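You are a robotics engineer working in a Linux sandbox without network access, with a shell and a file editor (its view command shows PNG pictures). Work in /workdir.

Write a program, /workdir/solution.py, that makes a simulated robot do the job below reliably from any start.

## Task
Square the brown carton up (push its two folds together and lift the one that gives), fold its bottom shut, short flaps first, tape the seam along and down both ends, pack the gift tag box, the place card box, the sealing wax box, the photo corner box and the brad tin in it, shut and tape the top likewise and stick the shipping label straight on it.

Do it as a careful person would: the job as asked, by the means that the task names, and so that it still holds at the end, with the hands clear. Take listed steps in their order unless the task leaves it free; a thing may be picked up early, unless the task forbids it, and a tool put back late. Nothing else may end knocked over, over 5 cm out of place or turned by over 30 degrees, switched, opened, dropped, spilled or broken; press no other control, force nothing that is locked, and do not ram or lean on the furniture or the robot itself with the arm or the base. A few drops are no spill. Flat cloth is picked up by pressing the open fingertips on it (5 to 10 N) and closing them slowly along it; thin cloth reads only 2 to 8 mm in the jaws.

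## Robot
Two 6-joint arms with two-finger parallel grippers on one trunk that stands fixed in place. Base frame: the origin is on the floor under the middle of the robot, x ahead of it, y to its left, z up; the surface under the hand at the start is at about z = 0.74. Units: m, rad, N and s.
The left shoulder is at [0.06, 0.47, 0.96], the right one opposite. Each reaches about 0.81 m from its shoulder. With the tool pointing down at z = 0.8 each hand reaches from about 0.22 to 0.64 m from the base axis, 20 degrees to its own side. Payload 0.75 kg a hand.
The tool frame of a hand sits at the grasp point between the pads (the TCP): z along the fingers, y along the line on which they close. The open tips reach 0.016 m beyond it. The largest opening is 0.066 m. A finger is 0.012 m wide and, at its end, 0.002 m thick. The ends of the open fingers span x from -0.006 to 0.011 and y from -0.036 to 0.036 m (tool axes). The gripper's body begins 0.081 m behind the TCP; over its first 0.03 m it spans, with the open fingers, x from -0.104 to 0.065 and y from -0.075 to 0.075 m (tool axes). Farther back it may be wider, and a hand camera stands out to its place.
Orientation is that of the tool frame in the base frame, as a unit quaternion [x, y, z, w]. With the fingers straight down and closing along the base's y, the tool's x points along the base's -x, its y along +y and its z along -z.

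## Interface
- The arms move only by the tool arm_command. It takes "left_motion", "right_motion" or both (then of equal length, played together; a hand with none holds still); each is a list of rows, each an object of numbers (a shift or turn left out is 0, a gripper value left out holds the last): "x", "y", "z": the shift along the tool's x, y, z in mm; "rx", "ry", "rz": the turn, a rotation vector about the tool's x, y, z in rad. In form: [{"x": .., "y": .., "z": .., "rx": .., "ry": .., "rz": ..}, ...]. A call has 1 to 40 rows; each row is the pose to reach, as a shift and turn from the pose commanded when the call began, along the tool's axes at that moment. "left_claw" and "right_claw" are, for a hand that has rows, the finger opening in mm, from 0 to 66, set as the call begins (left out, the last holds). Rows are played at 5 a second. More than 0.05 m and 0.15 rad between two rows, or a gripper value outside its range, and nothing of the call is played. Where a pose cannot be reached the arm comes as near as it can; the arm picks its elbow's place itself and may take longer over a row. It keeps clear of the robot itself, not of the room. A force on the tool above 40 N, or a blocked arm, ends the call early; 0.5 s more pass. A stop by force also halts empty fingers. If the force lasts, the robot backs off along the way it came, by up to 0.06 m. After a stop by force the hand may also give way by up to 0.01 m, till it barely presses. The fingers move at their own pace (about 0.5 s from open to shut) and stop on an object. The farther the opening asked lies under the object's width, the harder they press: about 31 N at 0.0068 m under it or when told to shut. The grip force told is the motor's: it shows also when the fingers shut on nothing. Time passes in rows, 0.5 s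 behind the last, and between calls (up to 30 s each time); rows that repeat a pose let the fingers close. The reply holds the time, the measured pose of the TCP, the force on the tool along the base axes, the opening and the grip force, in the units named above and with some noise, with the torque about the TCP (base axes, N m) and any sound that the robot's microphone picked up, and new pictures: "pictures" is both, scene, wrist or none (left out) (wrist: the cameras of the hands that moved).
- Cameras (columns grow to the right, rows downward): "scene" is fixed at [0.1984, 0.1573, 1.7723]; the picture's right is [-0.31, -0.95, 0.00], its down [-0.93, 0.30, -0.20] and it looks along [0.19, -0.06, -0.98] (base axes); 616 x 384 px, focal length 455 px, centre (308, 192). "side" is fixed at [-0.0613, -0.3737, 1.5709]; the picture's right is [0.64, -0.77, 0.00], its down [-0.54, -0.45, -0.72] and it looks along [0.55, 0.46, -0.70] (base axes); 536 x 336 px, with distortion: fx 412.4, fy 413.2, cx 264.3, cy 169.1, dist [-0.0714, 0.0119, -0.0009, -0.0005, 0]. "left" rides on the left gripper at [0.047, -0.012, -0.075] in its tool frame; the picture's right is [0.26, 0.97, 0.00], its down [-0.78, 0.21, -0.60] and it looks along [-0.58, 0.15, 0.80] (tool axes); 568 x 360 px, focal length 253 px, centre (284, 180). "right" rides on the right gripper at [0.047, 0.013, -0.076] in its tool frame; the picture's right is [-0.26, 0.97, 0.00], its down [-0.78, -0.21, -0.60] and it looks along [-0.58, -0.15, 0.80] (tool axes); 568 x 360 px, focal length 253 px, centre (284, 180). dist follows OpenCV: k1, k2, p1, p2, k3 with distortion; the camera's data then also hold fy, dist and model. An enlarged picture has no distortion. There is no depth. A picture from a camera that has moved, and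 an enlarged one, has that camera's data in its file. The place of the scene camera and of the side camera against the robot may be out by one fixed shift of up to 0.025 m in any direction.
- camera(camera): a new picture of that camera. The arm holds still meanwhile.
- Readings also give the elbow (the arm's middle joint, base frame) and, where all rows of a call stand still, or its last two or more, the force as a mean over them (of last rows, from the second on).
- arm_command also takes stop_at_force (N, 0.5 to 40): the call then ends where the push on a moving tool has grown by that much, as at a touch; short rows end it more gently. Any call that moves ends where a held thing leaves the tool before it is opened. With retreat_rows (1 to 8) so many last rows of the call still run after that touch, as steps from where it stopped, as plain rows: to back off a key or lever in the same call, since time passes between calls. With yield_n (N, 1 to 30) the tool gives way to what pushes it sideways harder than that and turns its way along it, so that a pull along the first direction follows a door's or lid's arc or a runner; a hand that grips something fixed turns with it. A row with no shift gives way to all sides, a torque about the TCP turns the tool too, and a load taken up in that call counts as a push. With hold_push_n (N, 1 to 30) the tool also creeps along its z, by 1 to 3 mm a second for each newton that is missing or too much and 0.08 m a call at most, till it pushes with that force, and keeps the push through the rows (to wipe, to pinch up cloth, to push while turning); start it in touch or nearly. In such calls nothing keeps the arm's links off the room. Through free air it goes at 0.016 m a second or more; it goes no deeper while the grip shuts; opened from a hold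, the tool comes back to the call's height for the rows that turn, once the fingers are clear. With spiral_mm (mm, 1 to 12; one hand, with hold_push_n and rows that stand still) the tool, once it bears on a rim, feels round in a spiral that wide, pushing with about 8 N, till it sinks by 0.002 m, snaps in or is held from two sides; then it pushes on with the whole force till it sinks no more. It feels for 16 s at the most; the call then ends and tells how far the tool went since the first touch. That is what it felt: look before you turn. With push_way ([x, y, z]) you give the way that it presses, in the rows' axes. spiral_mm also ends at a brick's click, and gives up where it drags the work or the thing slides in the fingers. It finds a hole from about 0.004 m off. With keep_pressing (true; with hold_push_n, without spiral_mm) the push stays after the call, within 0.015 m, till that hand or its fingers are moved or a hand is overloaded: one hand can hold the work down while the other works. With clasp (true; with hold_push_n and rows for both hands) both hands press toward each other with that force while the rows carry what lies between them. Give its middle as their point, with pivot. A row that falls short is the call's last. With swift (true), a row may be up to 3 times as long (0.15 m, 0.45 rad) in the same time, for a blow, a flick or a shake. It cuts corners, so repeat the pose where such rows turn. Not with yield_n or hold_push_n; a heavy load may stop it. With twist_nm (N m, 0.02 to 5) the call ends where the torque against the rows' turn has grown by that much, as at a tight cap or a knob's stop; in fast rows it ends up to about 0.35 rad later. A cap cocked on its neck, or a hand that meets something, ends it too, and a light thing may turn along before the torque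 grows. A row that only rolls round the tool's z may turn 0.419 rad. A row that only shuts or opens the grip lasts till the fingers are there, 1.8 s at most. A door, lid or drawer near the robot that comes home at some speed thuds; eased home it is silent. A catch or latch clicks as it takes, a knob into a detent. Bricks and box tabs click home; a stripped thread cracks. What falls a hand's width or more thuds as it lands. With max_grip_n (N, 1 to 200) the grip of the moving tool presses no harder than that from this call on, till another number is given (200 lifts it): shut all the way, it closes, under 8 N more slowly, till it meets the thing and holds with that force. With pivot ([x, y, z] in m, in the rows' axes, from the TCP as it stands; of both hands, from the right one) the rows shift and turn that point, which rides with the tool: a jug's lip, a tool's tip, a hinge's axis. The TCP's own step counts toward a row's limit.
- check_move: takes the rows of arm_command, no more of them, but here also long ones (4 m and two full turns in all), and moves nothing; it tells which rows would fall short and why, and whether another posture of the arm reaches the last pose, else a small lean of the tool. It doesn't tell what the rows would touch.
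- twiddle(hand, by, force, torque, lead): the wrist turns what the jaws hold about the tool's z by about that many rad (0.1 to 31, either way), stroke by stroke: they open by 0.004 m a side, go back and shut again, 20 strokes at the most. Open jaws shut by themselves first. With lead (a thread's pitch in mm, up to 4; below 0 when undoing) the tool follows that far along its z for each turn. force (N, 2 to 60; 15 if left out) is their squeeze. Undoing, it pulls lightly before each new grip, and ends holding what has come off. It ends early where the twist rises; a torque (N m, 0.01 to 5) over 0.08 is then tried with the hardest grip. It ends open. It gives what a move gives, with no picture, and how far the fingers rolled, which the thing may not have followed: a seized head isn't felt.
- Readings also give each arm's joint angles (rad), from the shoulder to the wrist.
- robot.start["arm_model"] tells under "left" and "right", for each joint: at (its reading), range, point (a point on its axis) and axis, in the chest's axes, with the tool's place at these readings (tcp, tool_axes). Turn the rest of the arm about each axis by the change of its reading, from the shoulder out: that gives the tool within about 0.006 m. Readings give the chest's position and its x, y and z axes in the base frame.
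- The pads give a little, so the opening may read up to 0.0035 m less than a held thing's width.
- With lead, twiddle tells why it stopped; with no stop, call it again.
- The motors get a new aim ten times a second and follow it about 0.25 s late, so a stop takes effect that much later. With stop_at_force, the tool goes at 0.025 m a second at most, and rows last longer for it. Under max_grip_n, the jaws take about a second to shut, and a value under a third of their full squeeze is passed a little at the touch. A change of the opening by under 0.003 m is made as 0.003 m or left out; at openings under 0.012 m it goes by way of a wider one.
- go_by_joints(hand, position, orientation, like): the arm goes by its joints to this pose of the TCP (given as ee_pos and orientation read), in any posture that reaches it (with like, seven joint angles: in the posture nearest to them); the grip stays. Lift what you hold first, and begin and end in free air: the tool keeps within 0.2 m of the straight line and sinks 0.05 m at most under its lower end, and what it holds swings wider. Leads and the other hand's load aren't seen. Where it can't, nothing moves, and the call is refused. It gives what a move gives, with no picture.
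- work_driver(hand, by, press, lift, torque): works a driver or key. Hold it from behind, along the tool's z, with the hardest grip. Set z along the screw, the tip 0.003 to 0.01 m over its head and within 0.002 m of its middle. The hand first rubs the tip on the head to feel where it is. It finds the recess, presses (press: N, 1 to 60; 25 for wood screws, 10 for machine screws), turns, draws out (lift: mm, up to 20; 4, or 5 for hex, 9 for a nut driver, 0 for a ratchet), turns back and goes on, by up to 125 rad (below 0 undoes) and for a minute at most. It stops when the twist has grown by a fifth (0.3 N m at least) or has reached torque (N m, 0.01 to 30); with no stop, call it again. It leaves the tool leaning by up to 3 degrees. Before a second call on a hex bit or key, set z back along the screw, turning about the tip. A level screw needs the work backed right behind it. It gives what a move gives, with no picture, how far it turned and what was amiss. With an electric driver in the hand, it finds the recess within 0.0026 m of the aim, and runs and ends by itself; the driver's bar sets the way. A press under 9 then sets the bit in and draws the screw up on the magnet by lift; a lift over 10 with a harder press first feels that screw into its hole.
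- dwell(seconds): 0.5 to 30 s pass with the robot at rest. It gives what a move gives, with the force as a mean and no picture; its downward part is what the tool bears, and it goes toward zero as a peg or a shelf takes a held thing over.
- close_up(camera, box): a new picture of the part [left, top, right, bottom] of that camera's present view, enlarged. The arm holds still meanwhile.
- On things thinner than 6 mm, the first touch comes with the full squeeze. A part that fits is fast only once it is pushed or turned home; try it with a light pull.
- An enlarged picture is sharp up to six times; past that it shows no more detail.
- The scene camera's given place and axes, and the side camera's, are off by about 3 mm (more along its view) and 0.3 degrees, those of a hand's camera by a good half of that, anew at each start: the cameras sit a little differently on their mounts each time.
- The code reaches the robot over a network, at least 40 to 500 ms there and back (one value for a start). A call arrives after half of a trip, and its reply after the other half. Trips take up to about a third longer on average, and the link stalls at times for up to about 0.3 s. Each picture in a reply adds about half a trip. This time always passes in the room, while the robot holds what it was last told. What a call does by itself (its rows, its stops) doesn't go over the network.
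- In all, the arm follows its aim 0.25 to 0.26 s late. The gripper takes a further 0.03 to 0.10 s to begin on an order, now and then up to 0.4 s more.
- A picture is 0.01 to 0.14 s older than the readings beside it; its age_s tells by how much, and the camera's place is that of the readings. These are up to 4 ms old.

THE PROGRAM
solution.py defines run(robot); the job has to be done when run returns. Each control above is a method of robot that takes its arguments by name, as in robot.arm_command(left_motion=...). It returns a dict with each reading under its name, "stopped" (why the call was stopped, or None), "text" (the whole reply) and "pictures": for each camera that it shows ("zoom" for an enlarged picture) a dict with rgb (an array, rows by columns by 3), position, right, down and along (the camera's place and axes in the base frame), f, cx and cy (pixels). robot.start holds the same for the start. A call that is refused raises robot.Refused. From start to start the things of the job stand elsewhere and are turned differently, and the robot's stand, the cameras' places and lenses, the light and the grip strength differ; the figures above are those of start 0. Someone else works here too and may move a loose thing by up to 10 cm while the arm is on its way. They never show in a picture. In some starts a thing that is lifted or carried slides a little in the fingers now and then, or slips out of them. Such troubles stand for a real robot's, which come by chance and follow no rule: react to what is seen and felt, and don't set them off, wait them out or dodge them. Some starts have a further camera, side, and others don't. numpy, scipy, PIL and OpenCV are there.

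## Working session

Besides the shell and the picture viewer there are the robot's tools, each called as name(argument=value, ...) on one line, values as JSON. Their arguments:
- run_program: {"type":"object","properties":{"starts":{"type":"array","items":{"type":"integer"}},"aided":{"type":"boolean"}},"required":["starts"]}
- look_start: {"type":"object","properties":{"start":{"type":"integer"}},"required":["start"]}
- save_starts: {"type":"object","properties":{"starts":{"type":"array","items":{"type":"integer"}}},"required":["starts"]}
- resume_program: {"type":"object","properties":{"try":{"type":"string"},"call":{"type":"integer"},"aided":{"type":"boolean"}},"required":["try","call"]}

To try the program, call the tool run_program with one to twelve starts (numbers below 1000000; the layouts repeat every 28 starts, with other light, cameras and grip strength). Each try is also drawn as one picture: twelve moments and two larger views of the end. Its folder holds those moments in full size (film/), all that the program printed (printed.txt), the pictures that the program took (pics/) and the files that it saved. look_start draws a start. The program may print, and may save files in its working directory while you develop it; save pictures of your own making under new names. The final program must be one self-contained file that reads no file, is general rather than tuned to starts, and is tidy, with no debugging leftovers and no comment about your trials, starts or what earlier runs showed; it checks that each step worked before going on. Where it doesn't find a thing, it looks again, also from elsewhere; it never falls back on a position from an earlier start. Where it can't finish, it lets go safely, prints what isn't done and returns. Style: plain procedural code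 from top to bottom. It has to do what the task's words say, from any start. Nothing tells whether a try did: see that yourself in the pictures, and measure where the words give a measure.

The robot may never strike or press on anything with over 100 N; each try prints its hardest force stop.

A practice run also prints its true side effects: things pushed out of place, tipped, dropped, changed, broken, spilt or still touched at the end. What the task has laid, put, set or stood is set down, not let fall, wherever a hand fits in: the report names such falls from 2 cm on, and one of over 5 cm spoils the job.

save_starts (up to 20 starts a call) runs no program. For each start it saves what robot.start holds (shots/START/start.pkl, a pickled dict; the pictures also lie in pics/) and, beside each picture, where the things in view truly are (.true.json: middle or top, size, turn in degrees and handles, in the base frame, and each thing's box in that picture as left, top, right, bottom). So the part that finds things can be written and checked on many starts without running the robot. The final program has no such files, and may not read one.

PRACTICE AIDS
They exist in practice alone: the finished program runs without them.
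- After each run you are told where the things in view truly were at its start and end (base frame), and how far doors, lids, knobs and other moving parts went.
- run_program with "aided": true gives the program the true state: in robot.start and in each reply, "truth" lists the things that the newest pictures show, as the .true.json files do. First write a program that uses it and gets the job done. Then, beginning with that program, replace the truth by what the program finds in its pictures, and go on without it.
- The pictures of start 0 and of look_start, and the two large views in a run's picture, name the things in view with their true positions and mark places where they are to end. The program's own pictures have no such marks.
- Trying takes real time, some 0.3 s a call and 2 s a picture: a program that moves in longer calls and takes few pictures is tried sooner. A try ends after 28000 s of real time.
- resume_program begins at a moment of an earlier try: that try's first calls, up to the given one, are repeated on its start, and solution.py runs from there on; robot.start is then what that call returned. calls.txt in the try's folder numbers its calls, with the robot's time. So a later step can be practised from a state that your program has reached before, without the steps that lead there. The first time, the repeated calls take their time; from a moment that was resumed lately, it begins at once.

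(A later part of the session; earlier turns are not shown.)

```bash
cd /workdir && wc -l src/*.py && cat src/p8*.py
```

```text
  195 src/p1_core.py
  353 src/p2_motion.py
  275 src/p3_camera.py
  316 src/p4_seeing.py
  312 src/p5_carton.py
   95 src/p6_flaps.py
  332 src/p7_taping.py
  195 src/p8_packing.py
   49 src/p9_run.py
 2122 total


# ------------------------------------------------------------------ packing

# The things are stacked in the middle, where the short flaps don't reach when they are creased. For each: its place along
# and across the carton, the height of its underside when let go, how far from its middle it is held, and the hand's tilt.
STACK = {'gift tag box': (-0.023, 0.012, 0.758, 0.025, 18), 'sealing wax box': (0.031, 0.009, 0.76, 0.028, 18),
         'place card box': (-0.003, 0.005, 0.783, 0.027, 10), 'photo corner box': (-0.002, -0.022, 0.811, 0.02, 0),
         'brad tin': (-0.002, 0.035, 0.811, 0, 0)}
GRIP_DEPTH, OVER_FLAPS = 0.012, 0.945


def picking_way(name):
    """The left hand comes down on a thing and lifts it higher than the carton's flaps."""
    spot, (length, breadth, height, _), (off, tilt) = SPOT[name], ITEMS[name], STACK[name][3:]
    turns = (0, -25, 25, -50, 50, -75, 75) if length == breadth else spot[2] + np.array([0, -180, 180])
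    ways = [[tip(np.r_[spot[:2], z + height - GRIP_DEPTH] + off * heading(turn), tool(turn, tilt))
             for z in (TRAY_FLOOR + 0.08, TRAY_FLOOR, OVER_FLAPS)] for turn in sorted(turns, key=abs)]
    return choose('left', ways, min(0.066, breadth + 0.016), (name, 'tray', 'table'), 0.04)


def packing_way(spot, name):
    """The left hand lowers a thing into the carton, shifts it to its place and sets it down."""
    along, across, z, off, tilt = STACK[name]
    return [tip(at(spot, shift, across + off, level + ITEMS[name][2] - GRIP_DEPTH), tool(spot[2] - 90, tilt))
            for shift, level in ((0, OVER_FLAPS), (0, z + 0.03), (along, z + 0.022), (along, z))]


def make_room(names):
    """See that the carton stands where the left hand reaches into it, but is not in its way at the things."""
    picking = np.vstack([apply(picking_way(name)[1], hand_points('left', 0.066)) for name in names])

    def margins(spot):
        return ([ease('left', packing_way(spot, name)[::3])[0] for name in names]
                + [4 * floor_room(spot), 2 * (spot[0] - STATE['mat'][0] + 0.18), 0.25 - 0.005 * abs(spot[2] - 90),
                   5 * distance(picking, spot, LENGTH / 2, BREADTH / 2, 0.915) - 0.02, spare('left', drag_way([spot]), 0.04, ('carton',))])

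    if min(margins(SPOT['carton'][:3])) < 0.03:
        starts = [(x, SPOT['tray'][1] - y, 90) for x in (0.36, 0.4) for y in (0.26, 0.29, 0.32, 0.36)]
        drag_to(best_plan(margins, starts, [0.02, 0.02, 6]))


def holds(name):
    return abs(width('left') - ITEMS[name][1] + 0.001) < 0.005


def pack_one(name):
    """Put one thing into the carton. Tells whether it got there."""
    breadth = ITEMS[name][1]
    over, down, up = way = picking_way(name)
    approach('left', way, min(0.066, breadth + 0.016))
    if not still_in_view(name, 'left'):
        return False
    go(0.015, left=down)
    settle('left')
    if not blocked('left'):
        jaws(left=0)
    if holds(name):
        go(0.02, left=up)
    if not holds(name):
        jaws(left=0.066)
        go(left=up)
        return False
    del BLOCKS[name]
    ARM['left']['held'] = apply(inverse(down) @ placed(SPOT[name]), shape_of(name)[0][0][1])
    see_carton()
    over, *down = way = packing_way(SPOT['carton'], name)
    approach('left', way)
    if holds(name):
        go(0.015, left=down)
        settle('left')
    packed = holds(name)
    ARM['left']['held'] = np.zeros((0, 3))
    jaws(left=min(0.066, breadth + 0.008))
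    go(0.02, left=way[-2::-1] if packed else over)
    return packed


def put_thing_back():
    name = STATE['to pack'][0]
    over, down, up = picking_way(name)
    approach('left', [up, down])
    go(0.015, left=down)
    ARM['left']['held'] = np.zeros((0, 3))
    jaws(left=min(0.066, ITEMS[name][1] + 0.016))
    go(left=up)


def pack():
    left = STATE.setdefault('to pack', list(STACK))
    for _ in range(len(left) + 6):
        park()
        look_for(left[0])
        make_room(left)
        if pack_one(left[0]):
            left.pop(0)
        if not left:
            park()
            return see_carton()
    raise Failed(f'the {left[0]} could not be packed')


# ------------------------------------------------------------------ the label

def pinching(spot, z, turn, tilt, roll=0, back=0.0):
    """The right hand's fingertips above and below the near right corner of a label at this spot and height."""
    corner = apply(placed(spot, z), [-0.048 - 0.002 * (turn > 80), -0.022, 0])
    return tip(corner - back * heading(spot[2] + turn), tool(spot[2] + turn, tilt, roll - 90))


def label_place(spot):
    return np.r_[at(spot, 0, -0.015, 0)[:2], spot[2] - 180]


def laying_way(place, turn, flip):
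    """The label comes down with its hanging end held up, and is levelled as it lands. Then the open fingers are drawn off it."""
    return [pinching(place, on_top(place, 0, 0, up)[2], turn, 65, flip + roll, back) for up, roll, back in
            ((0.12, 0, 0), (0.08, -25, 0), (0.045, -20, 0), (0.025, -10, 0), (0.008, 0, 0), (0.012, 0, 0.05), (0.1, 0, 0.06))]


def label_askew(spot):
    """By how many degrees the label is turned on the carton."""
    seen, match = find('stuck label', look_at(around(spot, 0.12, 0.85), 0), label_place(spot), 0.04, 24)
    if match < 0.4:
        raise Failed('the label is not on the carton')
    return seen[2] - label_place(spot)[2]


def dab(spot, along, across):
    """The left hand's fingertips on the label."""
    return tip(on_top(spot, along, across - 0.015, 0.002), tool(spot[2] + 146, 40))


def peel_label():
    """Take the label off its feeder. Gives the angle between the fingers and the label's length, and the hand's roll."""
    for _ in range(4):
        look_for('label')
        spot = SPOT['label']
        drawn = np.r_[spot[:2] + 0.02 * heading(spot[2])[:2], spot[2]]
        ways = {(turn, flip, tilt): [pinching(place, LABEL_HEIGHT + up, turn, tilt, flip, back) for place, up, back in
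                               ((spot, 0.1, 0.035), (spot, 0, 0.032), (spot, 0, 0), (spot, 0.02, 0), (drawn, 0.06, 0), (drawn, 0.2, 0))]
                for flip in (0, 180) for turn in (65, 75, 85) for tilt in (70, 65, 60)}
        STATE['peels'] = STATE.get('peels', 0) + 1
        way = choose('right', ways.values(), 0.02, ('feeder',), 0.03 + 0.04 * STATE['peels'])
        approach('right', way, 0.02)
        go(0.02, right=way[1])
        settle('right')
        if blocked('right'):
            raise Failed('something is in the way beside the label')
        before = SPOT['label']
        look_for('label', reach=0.03, swing=8)
        if apart(SPOT['label'], before) < 0.008:
            go(0.008, right=way[2])
            settle('right')
            jaws(right=0)
            go(0.01, right=way[3:])
            return next(key[:2] for key, option in ways.items() if option is way)
        go(right=way[0])
        park('right')
    raise Failed('the label could not be taken')


def stick_label():
    turn, flip = peel_label()
    spot = see_carton()
    place = label_place(spot)
    approach('right', laying_way(place, turn, flip))
    for tries in range(3):
        over, *down, out, away = laying_way(place, turn, flip)
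        go(0.02, right=down[0])
        settle('right')
        go(0.006, right=down[1:])
        askew = label_askew(spot)
        log('NOTE askew', askew, (fresh('shipping label') or {}).get('yaw'), label_place(spot)[2] - 90)
        if abs(askew) < 2.5 or tries == 2:
            break
        go(0.006, right=down[-2::-1])
        place = place - askew * Z
    hold = dab(spot, -0.025, 0.015)
    approach('left', [shifted(hold, 0.06 * Z + 0.04 * Y), hold], 0)
    press('left', hold, 8)
    jaws(right=0.012)
    go(0.005, right=out)
    go(right=away)
    park('right')
    rise('left', by=0.02)
    for along, across in [(0, 0)] + [(along, across) for along in (-0.022, 0.022, -0.046, 0.046) for across in (0.026, -0.026)]:
        press('left', dab(spot, along, across), 6)
        rise('left', by=0.02)
    rise('left', by=0.06)
    park()
    spot = see_carton()
    seen, match = find('stuck label', look_at(around(spot, 0.12, 0.85), 0), label_place(spot), 0.04, 16)
    if match < 0.3 or abs(seen[2] - label_place(spot)[2]) > 5:
        raise Failed('the label is not straight on the carton')
```

```bash
cd /workdir && head -c 5000 runs/118_start9/log.txt; ls runs | tail -20
```

```text
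1379 resumed /workdir/runs/116_start9/marks/01378.5_stick_label.pkl 1378.9
1379 MARK stick_label call 800 real 0
1379 label scene 0 [ 458 -489] -19.8 m0.83
1379 label scene 1 [ 459 -490] -20.0 m0.70
1387 label scene 2 [ 457 -489] -20.0 m0.64
1387 label scene 3 [ 458 -489] -20.2 m0.70
1396 carton 4 upright [415  10] 138.2 [92 90 90 81 90] m0.97 d [0 0] 
1408 stuck label scene 5 [397  -3] -47.3 m0.78
1408 NOTE askew -5.5 -137.0 -131.7724246110683
1418 stuck label scene 6 [382  27] -46.3 m0.34
1418 FAILED stick_label stick_label Failed the label is not on the carton ['stick_label:2051', 'label_askew:2003']
1427 label scene 7 [ 461 -486] -20.2 m0.30
1427 label scene 8 [ 461 -486] -20.0 m0.31
1432 heard: thud
1434 label scene 9 [ 460 -487] -23.0 m0.28
1434 label scene 10 [ 461 -486] -20.5 m0.31
1443 carton 11 upright [405  16] 149.7 [92 90 90 79 90] m0.94 d [-11   6] 
1457 stuck label scene 12 [372   6] -30.3 m-0.20
1457 FAILED stick_label stick_label Failed the label is not on the carton ['stick_label:2051', 'label_askew:2003']
1465 label scene 13 [ 460 -486] -19.5 m0.30
1465 label scene 14 [ 460 -488] -20.0 m0.31
1472 label scene 15 [ 460 -487] -23.0 m0.28
1472 label scene 16 [ 461 -487] -20.0 m0.31
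1481 carton 17 upright [405  17] 149.7 [92 90 90 80 90] m0.94 d [1 0] 
1493 stuck label scene 18 [369   7] -29.0 m-0.20
1493 FAILED stick_label stick_label Failed the label is not on the carton ['stick_label:2051', 'label_askew:2003']
1501 label scene 19 [ 460 -487] -20.0 m0.30
1501 label scene 20 [ 460 -488] -20.0 m0.31
1508 label scene 21 [ 460 -487] -23.0 m0.28
1508 label scene 22 [ 461 -487] -20.0 m0.31
1517 carton 23 upright [405  17] 149.7 [92 90 90 80 90] m0.94 d [0 0] 
1528 stuck label scene 24 [372   6] -30.3 m-0.21
1528 FAILED stick_label stick_label Failed the label is not on the carton ['stick_label:2051', 'label_askew:2003']
113_start6
113_start7
113_start8
113_start9
114_start7
115_start7
116_start0
116_start1
116_start10
116_start12
116_start13
116_start18
116_start19
116_start2
116_start5
116_start6
116_start8
116_start9
117_start9
118_start9
```

```bash
cd /workdir && cat src/p1*.py src/p2*.py
```

```text
"""Square a carton up, tape its bottom, pack it, tape its top and label it, with two arms."""
import cv2
import numpy as np
from scipy import ndimage
from scipy.optimize import minimize
from scipy.spatial.transform import Rotation


class Failed(Exception):
    """A step could not be done as planned."""


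# ------------------------------------------------------------------ geometry

X, Y, Z = np.eye(3)
DEG = np.pi / 180
TABLE = 0.74


def unit(v):
    return np.asarray(v, float) / np.linalg.norm(v)


def rot(axis, angle):
    """The turn about a unit axis."""
    x, y, z = axis
    K = np.array([[0, -z, y], [z, 0, -x], [-y, x, 0]])
    return np.eye(3) + np.sin(angle) * K + (1 - np.cos(angle)) * K @ K


def turn_by(v):
    return Rotation.from_rotvec(v).as_matrix()


def turn_of(R):
    return Rotation.from_matrix(R).as_rotvec()


def frame(z, x):
    """Axes with this z, and with x as near as can be to the given one."""
    z = unit(z)
    x = unit(x - z * (z @ x))
    return np.c_[x, np.cross(z, x), z]


def pose(p, R=np.eye(3)):
    T = np.eye(4)
    T[:3, :3], T[:3, 3] = R, p
    return T


def inverse(T):
    return pose(-T[:3, :3].T @ T[:3, 3], T[:3, :3].T)


def apply(T, points):
    return np.asarray(points, float) @ T[:3, :3].T + T[:3, 3]


def shifted(T, d):
    return pose(T[:3, 3] + d, T[:3, :3])


def between(A, B, t):
    return pose(A[:3, 3] + t * (B[:3, 3] - A[:3, 3]), A[:3, :3] @ turn_by(t * turn_of(A[:3, :3].T @ B[:3, :3])))


def gap(A, B):
    """Distance and angle between two poses."""
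    return np.linalg.norm(B[:3, 3] - A[:3, 3]), np.arccos(np.clip((np.sum(A[:3, :3] * B[:3, :3]) - 1) / 2, -1, 1))


def heading(degrees):
    return np.array([np.cos(degrees * DEG), np.sin(degrees * DEG), 0])


def bearing(v):
    return np.arctan2(v[1], v[0]) / DEG


def wrap(value, period):
    return (value + period / 2) % period - period / 2


def placed(spot, z=0.0):
    """The frame of a thing that stands at spot = (x, y, turn in degrees)."""
    return pose([spot[0], spot[1], z], rot(Z, spot[2] * DEG))


def tool(azimuth, tilt, roll=0):
    """Tool axes: the fingers lean by tilt from straight down toward azimuth; with no roll they close level."""
    return rot(Z, azimuth * DEG) @ rot(Y, np.pi - tilt * DEG) @ rot(Z, roll * DEG)


def tip(p, R):
    """The tool pose that puts the fingertips at p."""
    return pose(p - 0.016 * R[:, 2], R)


def touch(p, R):
    """The tool pose that puts the shut fingertips over p, with their lowest corner at its height."""
    return tip(p - (corners((-0.004, 0.008), (-0.002, 0.002), (0,)) @ R[2]).min() * Z, R)


def corners(x, y, z):
    return np.array([[a, b, c] for a in x for b in y for c in z], float)


def shell(x, y, z, step=0.02):
    """Points all over the faces of a box."""
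    grid = corners(*[np.linspace(a, b, int(np.ceil((b - a) / step)) + 1) for a, b in (x, y, z)])
    return grid[np.isin(grid[:, 0], x) | np.isin(grid[:, 1], y) | np.isin(grid[:, 2], z)]


# ------------------------------------------------------------------ kinematics

SIDE = {'left': 1, 'right': -1}
SHOULDER = {hand: np.array([0.06, 0.47 * side, 0.96]) for hand, side in SIDE.items()}
UPPER, FORE, HAND, UPRIGHT = 0.3058, 0.3, 0.1998, 1.3748
LIMITS = np.array([[-3.054, 3.054], [-1.815, 1.221], [0.035, 3.106], [-3.054, 3.054], [-1.832, 2.199], [-3.054, 3.054]])
FLANGE = rot(Y, np.pi / 2)
MOUNT = {hand: np.eye(4) for hand in SIDE}      # how each arm truly stands against its drawing


def links(hand, q):
    """A point on each joint's axis, the axes, and the tool's pose, as the robot itself reckons them."""
    m, shoulder = -SIDE[hand], SHOULDER[hand]
    A = rot(Z, m * q[0])
    elbow = shoulder + A @ rot(Y, q[1] - UPRIGHT)[:, 0] * UPPER
    B = A @ rot(Y, q[1] + q[2] - np.pi / 2)
    wrist = elbow + B[:, 0] * FORE
    C = B @ rot(X, m * q[3]) @ rot(Y, q[4])
    R = C @ rot(X, m * q[5]) @ FLANGE
    points = np.array([shoulder, shoulder, elbow, wrist, wrist, wrist])
    axes = np.array([m * Z, A[:, 1], A[:, 1], m * B[:, 0], C[:, 1], m * C[:, 0]])
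    return points, axes, pose(wrist + R[:, 2] * HAND, R)


def nominal(hand, q):
    return links(hand, q)[2]


def forward(hand, q):
    return MOUNT[hand] @ nominal(hand, q)


def wrist_of(T):
    return T[:3, 3] - T[:3, 2] * HAND


def postures(hand, T):
    """Both sets of joint angles that give this pose; none where it is out of reach."""
    m, T = -SIDE[hand], inverse(MOUNT[hand]) @ T
    d = wrist_of(T) - SHOULDER[hand]
    r = np.linalg.norm(d)
    if not 0.05 < r < UPPER + FORE - 0.001:
        return []
    yaw, rise = np.arctan2(d[1], d[0]), np.arcsin(d[2] / r)
    lift = UPRIGHT - rise - np.arccos((UPPER ** 2 + r * r - FORE ** 2) / (2 * UPPER * r))
    bend = np.pi / 2 - rise + np.arccos((FORE ** 2 + r * r - UPPER ** 2) / (2 * FORE * r)) - lift
    M = (rot(Z, yaw) @ rot(Y, lift + bend - np.pi / 2)).T @ T[:3, :3] @ FLANGE.T
    pitch = np.arccos(np.clip(M[0, 0], -1, 1))
    return [np.array([m * yaw, lift, bend, m * np.arctan2(s * M[1, 0], -s * M[2, 0]), s * pitch,
                      m * np.arctan2(s * M[0, 1], s * M[0, 2])]) for s in (1, -1)]


def nearest(hand, T, near):
    """The joint angles for this pose that follow on from near."""
    found = postures(hand, T)
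    if not found:
        raise Failed(f'the {hand} hand cannot reach {np.round(T[:3, 3], 2)}')
    for q in found:
        q[[3, 5]] = near[[3, 5]] + wrap(q - near, 2 * np.pi)[[3, 5]]
    return min(found, key=lambda q: np.abs(q - near).sum())


def slack(q):
    """How far the joints are from their ends."""
    return min((q - LIMITS[:, 0]).min(), (LIMITS[:, 1] - q).min())


def hand_points(hand, opening):
    """Points on the outside of a hand, in its tool frame: rail, two cameras, motor, wrist and fingers."""
    y = -0.012 * SIDE[hand]
    parts = [shell((-0.022, 0.022), (-0.075, 0.075), (-0.1, -0.072), 0.03),
             shell((0.036, 0.062), (y - 0.018, y + 0.018), (-0.09, -0.066), 0.04),
             shell((-0.098, -0.065), (-0.022, 0.022), (-0.135, -0.098), 0.04),
             shell((-0.122, -0.098), (-0.022, 0.022), (-0.135, -0.115), 0.05),
             shell((-0.07, 0.036), (-0.03, 0.03), (-0.15, -0.113), 0.04),
             shell((-0.035, 0.035), (-0.035, 0.035), (-0.235, -0.15), 0.04)]
    for z in (0.016, 0.004, -0.012, -0.03, -0.046, -0.06):
        t = min(1, (0.016 - z) / 0.062)
        outer = opening / 2 + 0.002 + 0.023 * t
        parts.append(corners((-0.004 - 0.023 * t, 0.008 + 0.019 * t), (-outer, outer), (z,)))
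    return np.vstack(parts)


# ------------------------------------------------------------------ the arms

STATE = {}      # the robot, its newest readings and the scene camera
ARM = {}        # for each hand: calibration, aim, command and what it bears
BLOCKS = {}     # for each thing, the boxes that the hands keep clear of

HOME = np.array([-0.85, -0.3, 2.0, 0.0, 1.25, 0.0])
STIFFNESS = np.array([110, 106, 150, 30, 60, 20.])
# A joint's lag in degrees: constant, per N m of weight, friction, and friction per N m.
LAG = np.array([[0.05, 0, 0.15, 0], [0.2, 0.1, 0.5, 0.068], [0.15, 0.025, 0.4, 0.016],
                [0, 0.2, 0.2, 0], [0, 0.2, 0.22, 0], [0, 0, 0.25, 0]])
LAG_SPREAD = np.array([[0.1, 0, 0.05, 0], [0.2, 0.06, 0.1, 0.015], [0.2, 0.04, 0.1, 0.01],
                       [0.15, 0.2, 0.08, 0], [0.15, 0.2, 0.08, 0], [0.2, 0, 0.1, 0]])
FINGERTIP = np.array([0, 0, 0.016])
NO_FORCE = (FINGERTIP, np.zeros(3))


def call(control, **arguments):
    reply = getattr(STATE['robot'], control)(**arguments)
    STATE['readings'].update(reply)
    return reply


def joints(hand):
    return np.delete(STATE['readings'][hand + '_joint angles'], 2)


def width(hand):
    return STATE['readings'][hand + '_width']


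def actual(hand):
    """Where the tool truly is: the joint readings, put right by the calibration."""
    return forward(hand, joints(hand) + ARM[hand]['offset'])


def fingertip(hand):
    return apply(actual(hand), FINGERTIP)


def aim(hand):
    return forward(hand, ARM[hand]['q'])


def begin(robot):
    STATE.update(robot=robot, readings=dict(robot.start), doubts=[])
    for hand in SIDE:
        q = joints(hand)
        ARM[hand] = dict(offset=np.zeros(6), q=q, way=np.zeros(6), bias=np.zeros(6), lag=LAG.copy(), seen=[],
                         command=nominal(hand, q), load=NO_FORCE, push=NO_FORCE, held=np.zeros((0, 3)), opening=0.066)
    BLOCKS['table'] = [((0.9, 0, 0), 0.8, 2.0, TABLE)]
    BLOCKS['trunk'] = [((-0.2, 0, 0), 0.37, 0.62, 0.833)] + [((*s[:2], 0), 0.075, 0.075, 1.0) for s in SHOULDER.values()]


def distance(points, spot, a, b, top):
    """The least distance of the points from a box that stands at a spot, with this half length, half width and top."""
    p = (points - [spot[0], spot[1], top]) @ rot(Z, spot[2] * DEG)
    d = np.c_[np.abs(p[:, 0]) - a, np.abs(p[:, 1]) - b, p[:, 2]]
    return (np.linalg.norm(np.maximum(d, 0), axis=1) + np.minimum(d.max(1), 0)).min()


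def clearance(points, skip=()):
    """The least distance of the points from the known things."""
    return min(distance(points, *box) for name, boxes in BLOCKS.items() if name not in skip for box in boxes)


def room(hand, poses, opening=None, skip=()):
    """The least clearance of a hand, with what it holds, over these poses."""
    points = np.vstack([hand_points(hand, ARM[hand]['opening'] if opening is None else opening), ARM[hand]['held']])
    return clearance(np.vstack([apply(T, points) for T in poses]), skip)


def sag(hand, way):
    """How far the fingertips sink for each metre that they are held back while pushing this way."""
    points, axes, T = links(hand, ARM[hand]['q'])
    levers = np.cross(axes, apply(T, FINGERTIP) - points)
    give = levers.T @ (levers @ way / STIFFNESS)
    return give[2] / (give @ way)


def torques(hand, q):
    """The joint torques from the arm's own weight, and those from what the hand bears and pushes."""
    points, axes, T = links(hand, q)

    def of(p, force):
        return np.einsum('ij,ij->i', np.cross(p - points, force), axes)

    own = (of(points[0] + 0.7 * (points[2] - points[0]), -7.8 * Z) * [1, 1, 0, 0, 0, 0]
           + of((points[2] + points[3]) / 2, -10.9 * Z) * [1, 1, 1, 0, 0, 0] + of(apply(T, [-0.013, 0, -0.115]), -11 * Z))
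    return own, sum(of(apply(T, p), -force) for p, force in (ARM[hand]['load'], ARM[hand]['push']))


def lag_terms(hand):
    arm = ARM[hand]
    own, outer = torques(hand, arm['q'])
    return np.c_[np.ones(6), own, -arm['way'], -arm['way'] * np.abs(own + outer)], outer / STIFFNESS


def command_for(hand, q):
    """Take q as the new aim and give the joint angles to ask for, allowing for sag, friction and pushing."""
    arm = ARM[hand]
    arm['way'] = np.clip(arm['way'] + (q - arm['q']) / (0.25 * DEG), -1, 1)
    arm['q'] = q
    terms, give = lag_terms(hand)
    return q - arm['offset'] - (terms * arm['lag']).sum(1) * DEG - give + arm['bias']


def learn_lag(hand, before, asked):
    """Refit the lag of the joints that have just made a free move."""
    arm = ARM[hand]
    if arm['push'][1].any():
        return
    q = joints(hand)
    terms, give = lag_terms(hand)
    error = (q - asked - give) / DEG
    usable = (np.abs(q - before) > 0.7 * DEG) & (np.abs(arm['way']) > 0.99) & (np.abs(error - (terms * arm['lag']).sum(1)) < 1.5)
    usable[[3, 5]] &= abs(q[4]) > 0.3
    arm['seen'] = arm['seen'][-99:] + [(terms * usable[:, None], error * usable)]
    weight = 4 * 0.97 ** np.arange(len(arm['seen']))[::-1]
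    for j in range(6):
        A = np.array([t[j] for t, _ in arm['seen']])
        left = (np.array([e[j] for _, e in arm['seen']]) - A @ LAG[j]) * weight
        A = A * LAG_SPREAD[j] * weight[:, None]
        arm['lag'][j] = LAG[j] + LAG_SPREAD[j] * np.linalg.solve(A.T @ A + np.eye(4), A.T @ left)


def push(hand, force, at=FINGERTIP):
    """From the next move on, the hand presses with this force at this point of the tool."""
    ARM[hand]['push'] = (np.asarray(at, float), np.asarray(force, float))


def hop(hand, q, last_resort=False):
    """Go to these joint angles in one move by the joints."""
    arm = ARM[hand]
    kept, before = dict(arm), joints(hand)
    arm['bias'] = np.zeros(6)
    asked = np.clip(command_for(hand, q), LIMITS[:, 0] + 0.01, LIMITS[:, 1] - 0.01)
    T = nominal(hand, asked)
    try:
        reply = call('go_by_joints', hand=hand, position=T[:3, 3].tolist(), like=np.insert(asked, 2, 0).tolist(),
                     orientation=Rotation.from_matrix(T[:3, :3]).as_quat().tolist())
    except STATE['robot'].Refused:
        arm.update(kept)
        if np.abs(q - arm['q']).max() < 0.3:
            if last_resort:
                raise Failed(f'the {hand} arm found no way') from None
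            return play({hand: np.linspace(arm['q'], q, 5)[1:]})
        hop(hand, (arm['q'] + q) / 2, last_resort)
        return hop(hand, q, last_resort)
    arm['command'] = T
    if reply['stopped']:
        halted(hand)
        if 'held thing' not in reply['stopped']:
            raise Failed(reply['stopped'])
        return hop(hand, q, last_resort)
    learn_lag(hand, before, asked)


def halted(hand):
    """After a stop, the aim is where the arm has come to."""
    q = joints(hand)
    ARM[hand].update(q=q + ARM[hand]['offset'], way=np.zeros(6), command=nominal(hand, q))


def travel(hand, goal, skip=()):
    """Go to these joint angles through free air, raising the arm on the way as far as it needs."""
    start = ARM[hand]['q']
    ways = []
    for lift in (0, 0.15, 0.3, 0.5, 0.7):
        up = np.array([0, lift, 0, 0, 0, 0])
        stops = [start, start - up, goal - up, goal] if lift else [start, goal]
        path = np.vstack([np.linspace(a, b, int(np.abs(b - a).max() / 0.08) + 2) for a, b in zip(stops, stops[1:])])
        free = room(hand, [forward(hand, q) for q in path], skip=skip)
        ways.append((free - 0.01 * lift, stops))
        if free > min(0.04, room(hand, [aim(hand), forward(hand, goal)], skip=skip) - 0.004):
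            break
    stops = max(ways, key=lambda way: way[0])[1]
    for a, b in zip(stops, stops[1:]):
        for q in np.linspace(a, b, int(np.abs(b - a).max() / 1.8) + 2)[1:]:
            hop(hand, q)


def play(paths, hold=0, **options):
    """Follow joint paths of equal length by rows, with one hand or both."""
    paths = {hand: list(path) + [path[-1]] * hold for hand, path in paths.items()}
    before = {hand: joints(hand) for hand in paths}
    rows = {hand: [ARM[hand]['command']] for hand in paths}
    count = len(next(iter(paths.values())))
    for i in range(count):
        asked = {hand: command_for(hand, path[i]) for hand, path in paths.items()}
        ends = {hand: nominal(hand, q) for hand, q in asked.items()}
        n = 1 + int(max(np.max(np.divide(gap(rows[hand][-1], T), (0.048, 0.145))) for hand, T in ends.items()))
        for hand, T in ends.items():
            rows[hand] += [between(rows[hand][-1], T, (k + 1) / n) for k in range(n)]
    for first in range(1, len(next(iter(rows.values()))), 40):
        motions = {}
        for hand in paths:
            steps = [inverse(ARM[hand]['command']) @ T for T in rows[hand][first:first + 40]]
            motions[hand + '_motion'] = [dict(zip(('x', 'y', 'z', 'rx', 'ry', 'rz'),
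                                                  np.r_[1000 * D[:3, 3], turn_of(D[:3, :3])].tolist())) for D in steps]
        reply = call('arm_command', **motions, **options)
        for hand in paths:
            ARM[hand]['command'] = rows[hand][first:first + 40][-1]
        STATE['sounds'] = STATE.get('sounds', '') + ' '.join(s for s in reply['text'].split('\n') if s.startswith('heard'))
        if reply['stopped'] or 'short by' in reply['text']:
            return carry_on(paths, reply['stopped'], options)
    for hand in paths:
        learn_lag(hand, before[hand], asked[hand])


def carry_on(paths, stopped, options):
    """After a call has ended early: give up if a hand met something, else take up the paths again."""
    for hand in paths:
        halted(hand)
    if stopped and 'held thing' not in stopped:
        for hand in paths:
            push(hand, np.zeros(3))
            hop(hand, ARM[hand]['q'], True)
        raise Failed(stopped)
    apart = sum(np.array([np.add(*gap(aim(hand), forward(hand, q))) for q in path]) for hand, path in paths.items())
    nearest_row = min(int(np.argmin(apart)) + 1, len(apart) - 1)
    for hand, path in paths.items():
        hop(hand, path[nearest_row], True)
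    if nearest_row + 1 < len(apart):
        play({hand: path[nearest_row + 1:] for hand, path in paths.items()}, **options)


def trace(starts, ways, step=0.03, turn=0.1):
    """Joint paths, in time with each other, along straight lines through the poses of each hand."""
    count = max(len(way) for way in ways.values())
    ways = {hand: [forward(hand, starts[hand])] + list(way) + [way[-1]] * (count - len(way)) for hand, way in ways.items()}
    paths = {hand: [starts[hand]] for hand in ways}
    for i in range(count):
        n = 1 + int(max(np.max(np.divide(gap(way[i], way[i + 1]), (step, turn))) for way in ways.values()) - 1e-3)
        for hand, way in ways.items():
            for k in range(n):
                paths[hand].append(nearest(hand, between(way[i], way[i + 1], (k + 1) / n), paths[hand][-1]))
    return {hand: np.array(path[1:]) for hand, path in paths.items()}


def go(step=0.03, turn=0.1, hold=0, **ways):
    """Move the named hands along straight lines to a pose, or through a list of poses."""
    ways = {hand: [way] if isinstance(way, np.ndarray) else way for hand, way in ways.items()}
    paths = trace({hand: ARM[hand]['q'] for hand in ways}, ways, step, turn)
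    for hand, path in paths.items():
        if min(slack(q - ARM[hand]['offset']) for q in path) < 0:
            raise Failed(f'a joint of the {hand} arm would come to its end')
    play(paths, hold)


def together(stations):
    """Turn a list of {hand: pose} into {hand: list of poses}."""
    return {hand: [station[hand] for station in stations] for hand in stations[0]}


def ease(hand, way):
    """The best posture to begin this way in, and how well the arm gets through it: below 0, it doesn't."""
    stretch = 6 * (0.598 - max(np.linalg.norm(wrist_of(T) - SHOULDER[hand]) for T in way))
    options = []
    for start in postures(hand, way[0]):
        try:
            path = trace({hand: start}, {hand: way}, 0.06, 0.25)[hand]
        except Failed:
            break
        score = min(min(slack(q - ARM[hand]['offset']) for q in path) - 0.04, np.abs(path[:, 4]).min() - 0.15, stretch, 0.25)
        options.append((score - 0.003 * np.abs(start - ARM[hand]['q']).max(), start))
    return max(options, key=lambda option: option[0], default=(min(stretch, -0.04), None))


def spare(hand, way, opening=None, skip=()):
    """How much a hand has to spare on this way, in its joints and in room: below 0, it doesn't get through."""
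    return min(ease(hand, way)[0], 8 * room(hand, way, opening, skip))


def choose(hand, ways, opening=None, skip=(), enough=0.08):
    """The first of these ways that the hand has enough to spare on, else the best of them."""
    rated = []
    for way in ways:
        rated.append((spare(hand, way, opening, skip), way))
        if rated[-1][0] >= enough:
            break
    return max(rated, key=lambda option: option[0])[1]


def best_plan(margins, starts, steps):
    """The values that leave the most to spare in all the margins, searched from the best of the starts."""
    def tightness(x):
        return np.log(np.exp(-np.clip(margins(x), -2, 2) / 0.02).sum())

    start = np.array(min(starts, key=tightness), float)
    simplex = start + np.vstack([np.zeros(len(steps)), np.diag(steps)])
    return minimize(tightness, start, method='Nelder-Mead', options=dict(initial_simplex=simplex, maxfev=25 * len(steps))).x


def approach(hand, way, opening=None, skip=()):
    """Travel to the first of these poses, in a posture from which the others can be reached."""
    start = ease(hand, way)[1]
    if start is None:
        raise Failed(f'the {hand} hand cannot reach {np.round(way[0][:3, 3], 2)}')
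    travel(hand, start, skip)
    if opening is not None:
        jaws(**{hand: opening})


def blocked(hand):
    """Whether the hand has come to rest on something on its way down."""
    return actual(hand)[2, 3] - aim(hand)[2, 3] > 0.009


def settle(*hands):
    """Take out what is left between aim and actual place."""
    for _ in range(3):
        off = [hand for hand in hands if gap(actual(hand), aim(hand))[0] > 0.0015 and not blocked(hand)]
        if not off:
            return
        for hand in off:
            arm = ARM[hand]
            error = arm['q'] - joints(hand) - arm['offset']
            error = np.clip(error, -DEG, DEG) * (np.abs(error) > 0.1 * DEG)
            arm['bias'] = arm['bias'] + error
            arm['way'] = np.where(error != 0, np.sign(error), arm['way'])
        play({hand: [ARM[hand]['q']] for hand in off})


def let_down(step, **goals):
    """Come down to these poses; the last few millimetres by the shoulders alone, which stop the most exactly."""
    levers = {hand: np.linalg.norm((T[:3, 3] - SHOULDER[hand])[:2]) for hand, T in goals.items()}
    for hand, lever in levers.items():
        ARM[hand]['bias'] = ARM[hand]['bias'] - np.eye(6)[1] * 0.003 / lever
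    go(step, **goals)
    for _ in range(3):
        over = {hand: (fingertip(hand) - apply(T, FINGERTIP))[2] for hand, T in goals.items()}
        high = [hand for hand in goals if over[hand] > 0.0006]
        if not high:
            return
        for hand in high:
            ARM[hand]['bias'] = ARM[hand]['bias'] + np.eye(6)[1] * min(over[hand], 0.005) / levers[hand]
        play({hand: [ARM[hand]['q']] for hand in high})


def jaws(**openings):
    """Set the named hands' openings, in m."""
    for hand, opening in openings.items():
        ARM[hand]['opening'] = opening
    play({hand: [ARM[hand]['q']] for hand in openings}, 2, **{hand + '_claw': 1000 * w for hand, w in openings.items()})


def park(*hands):
    for hand in hands or SIDE:
        if np.abs(ARM[hand]['q'] - HOME).max() > 0.01:
            travel(hand, HOME)
```

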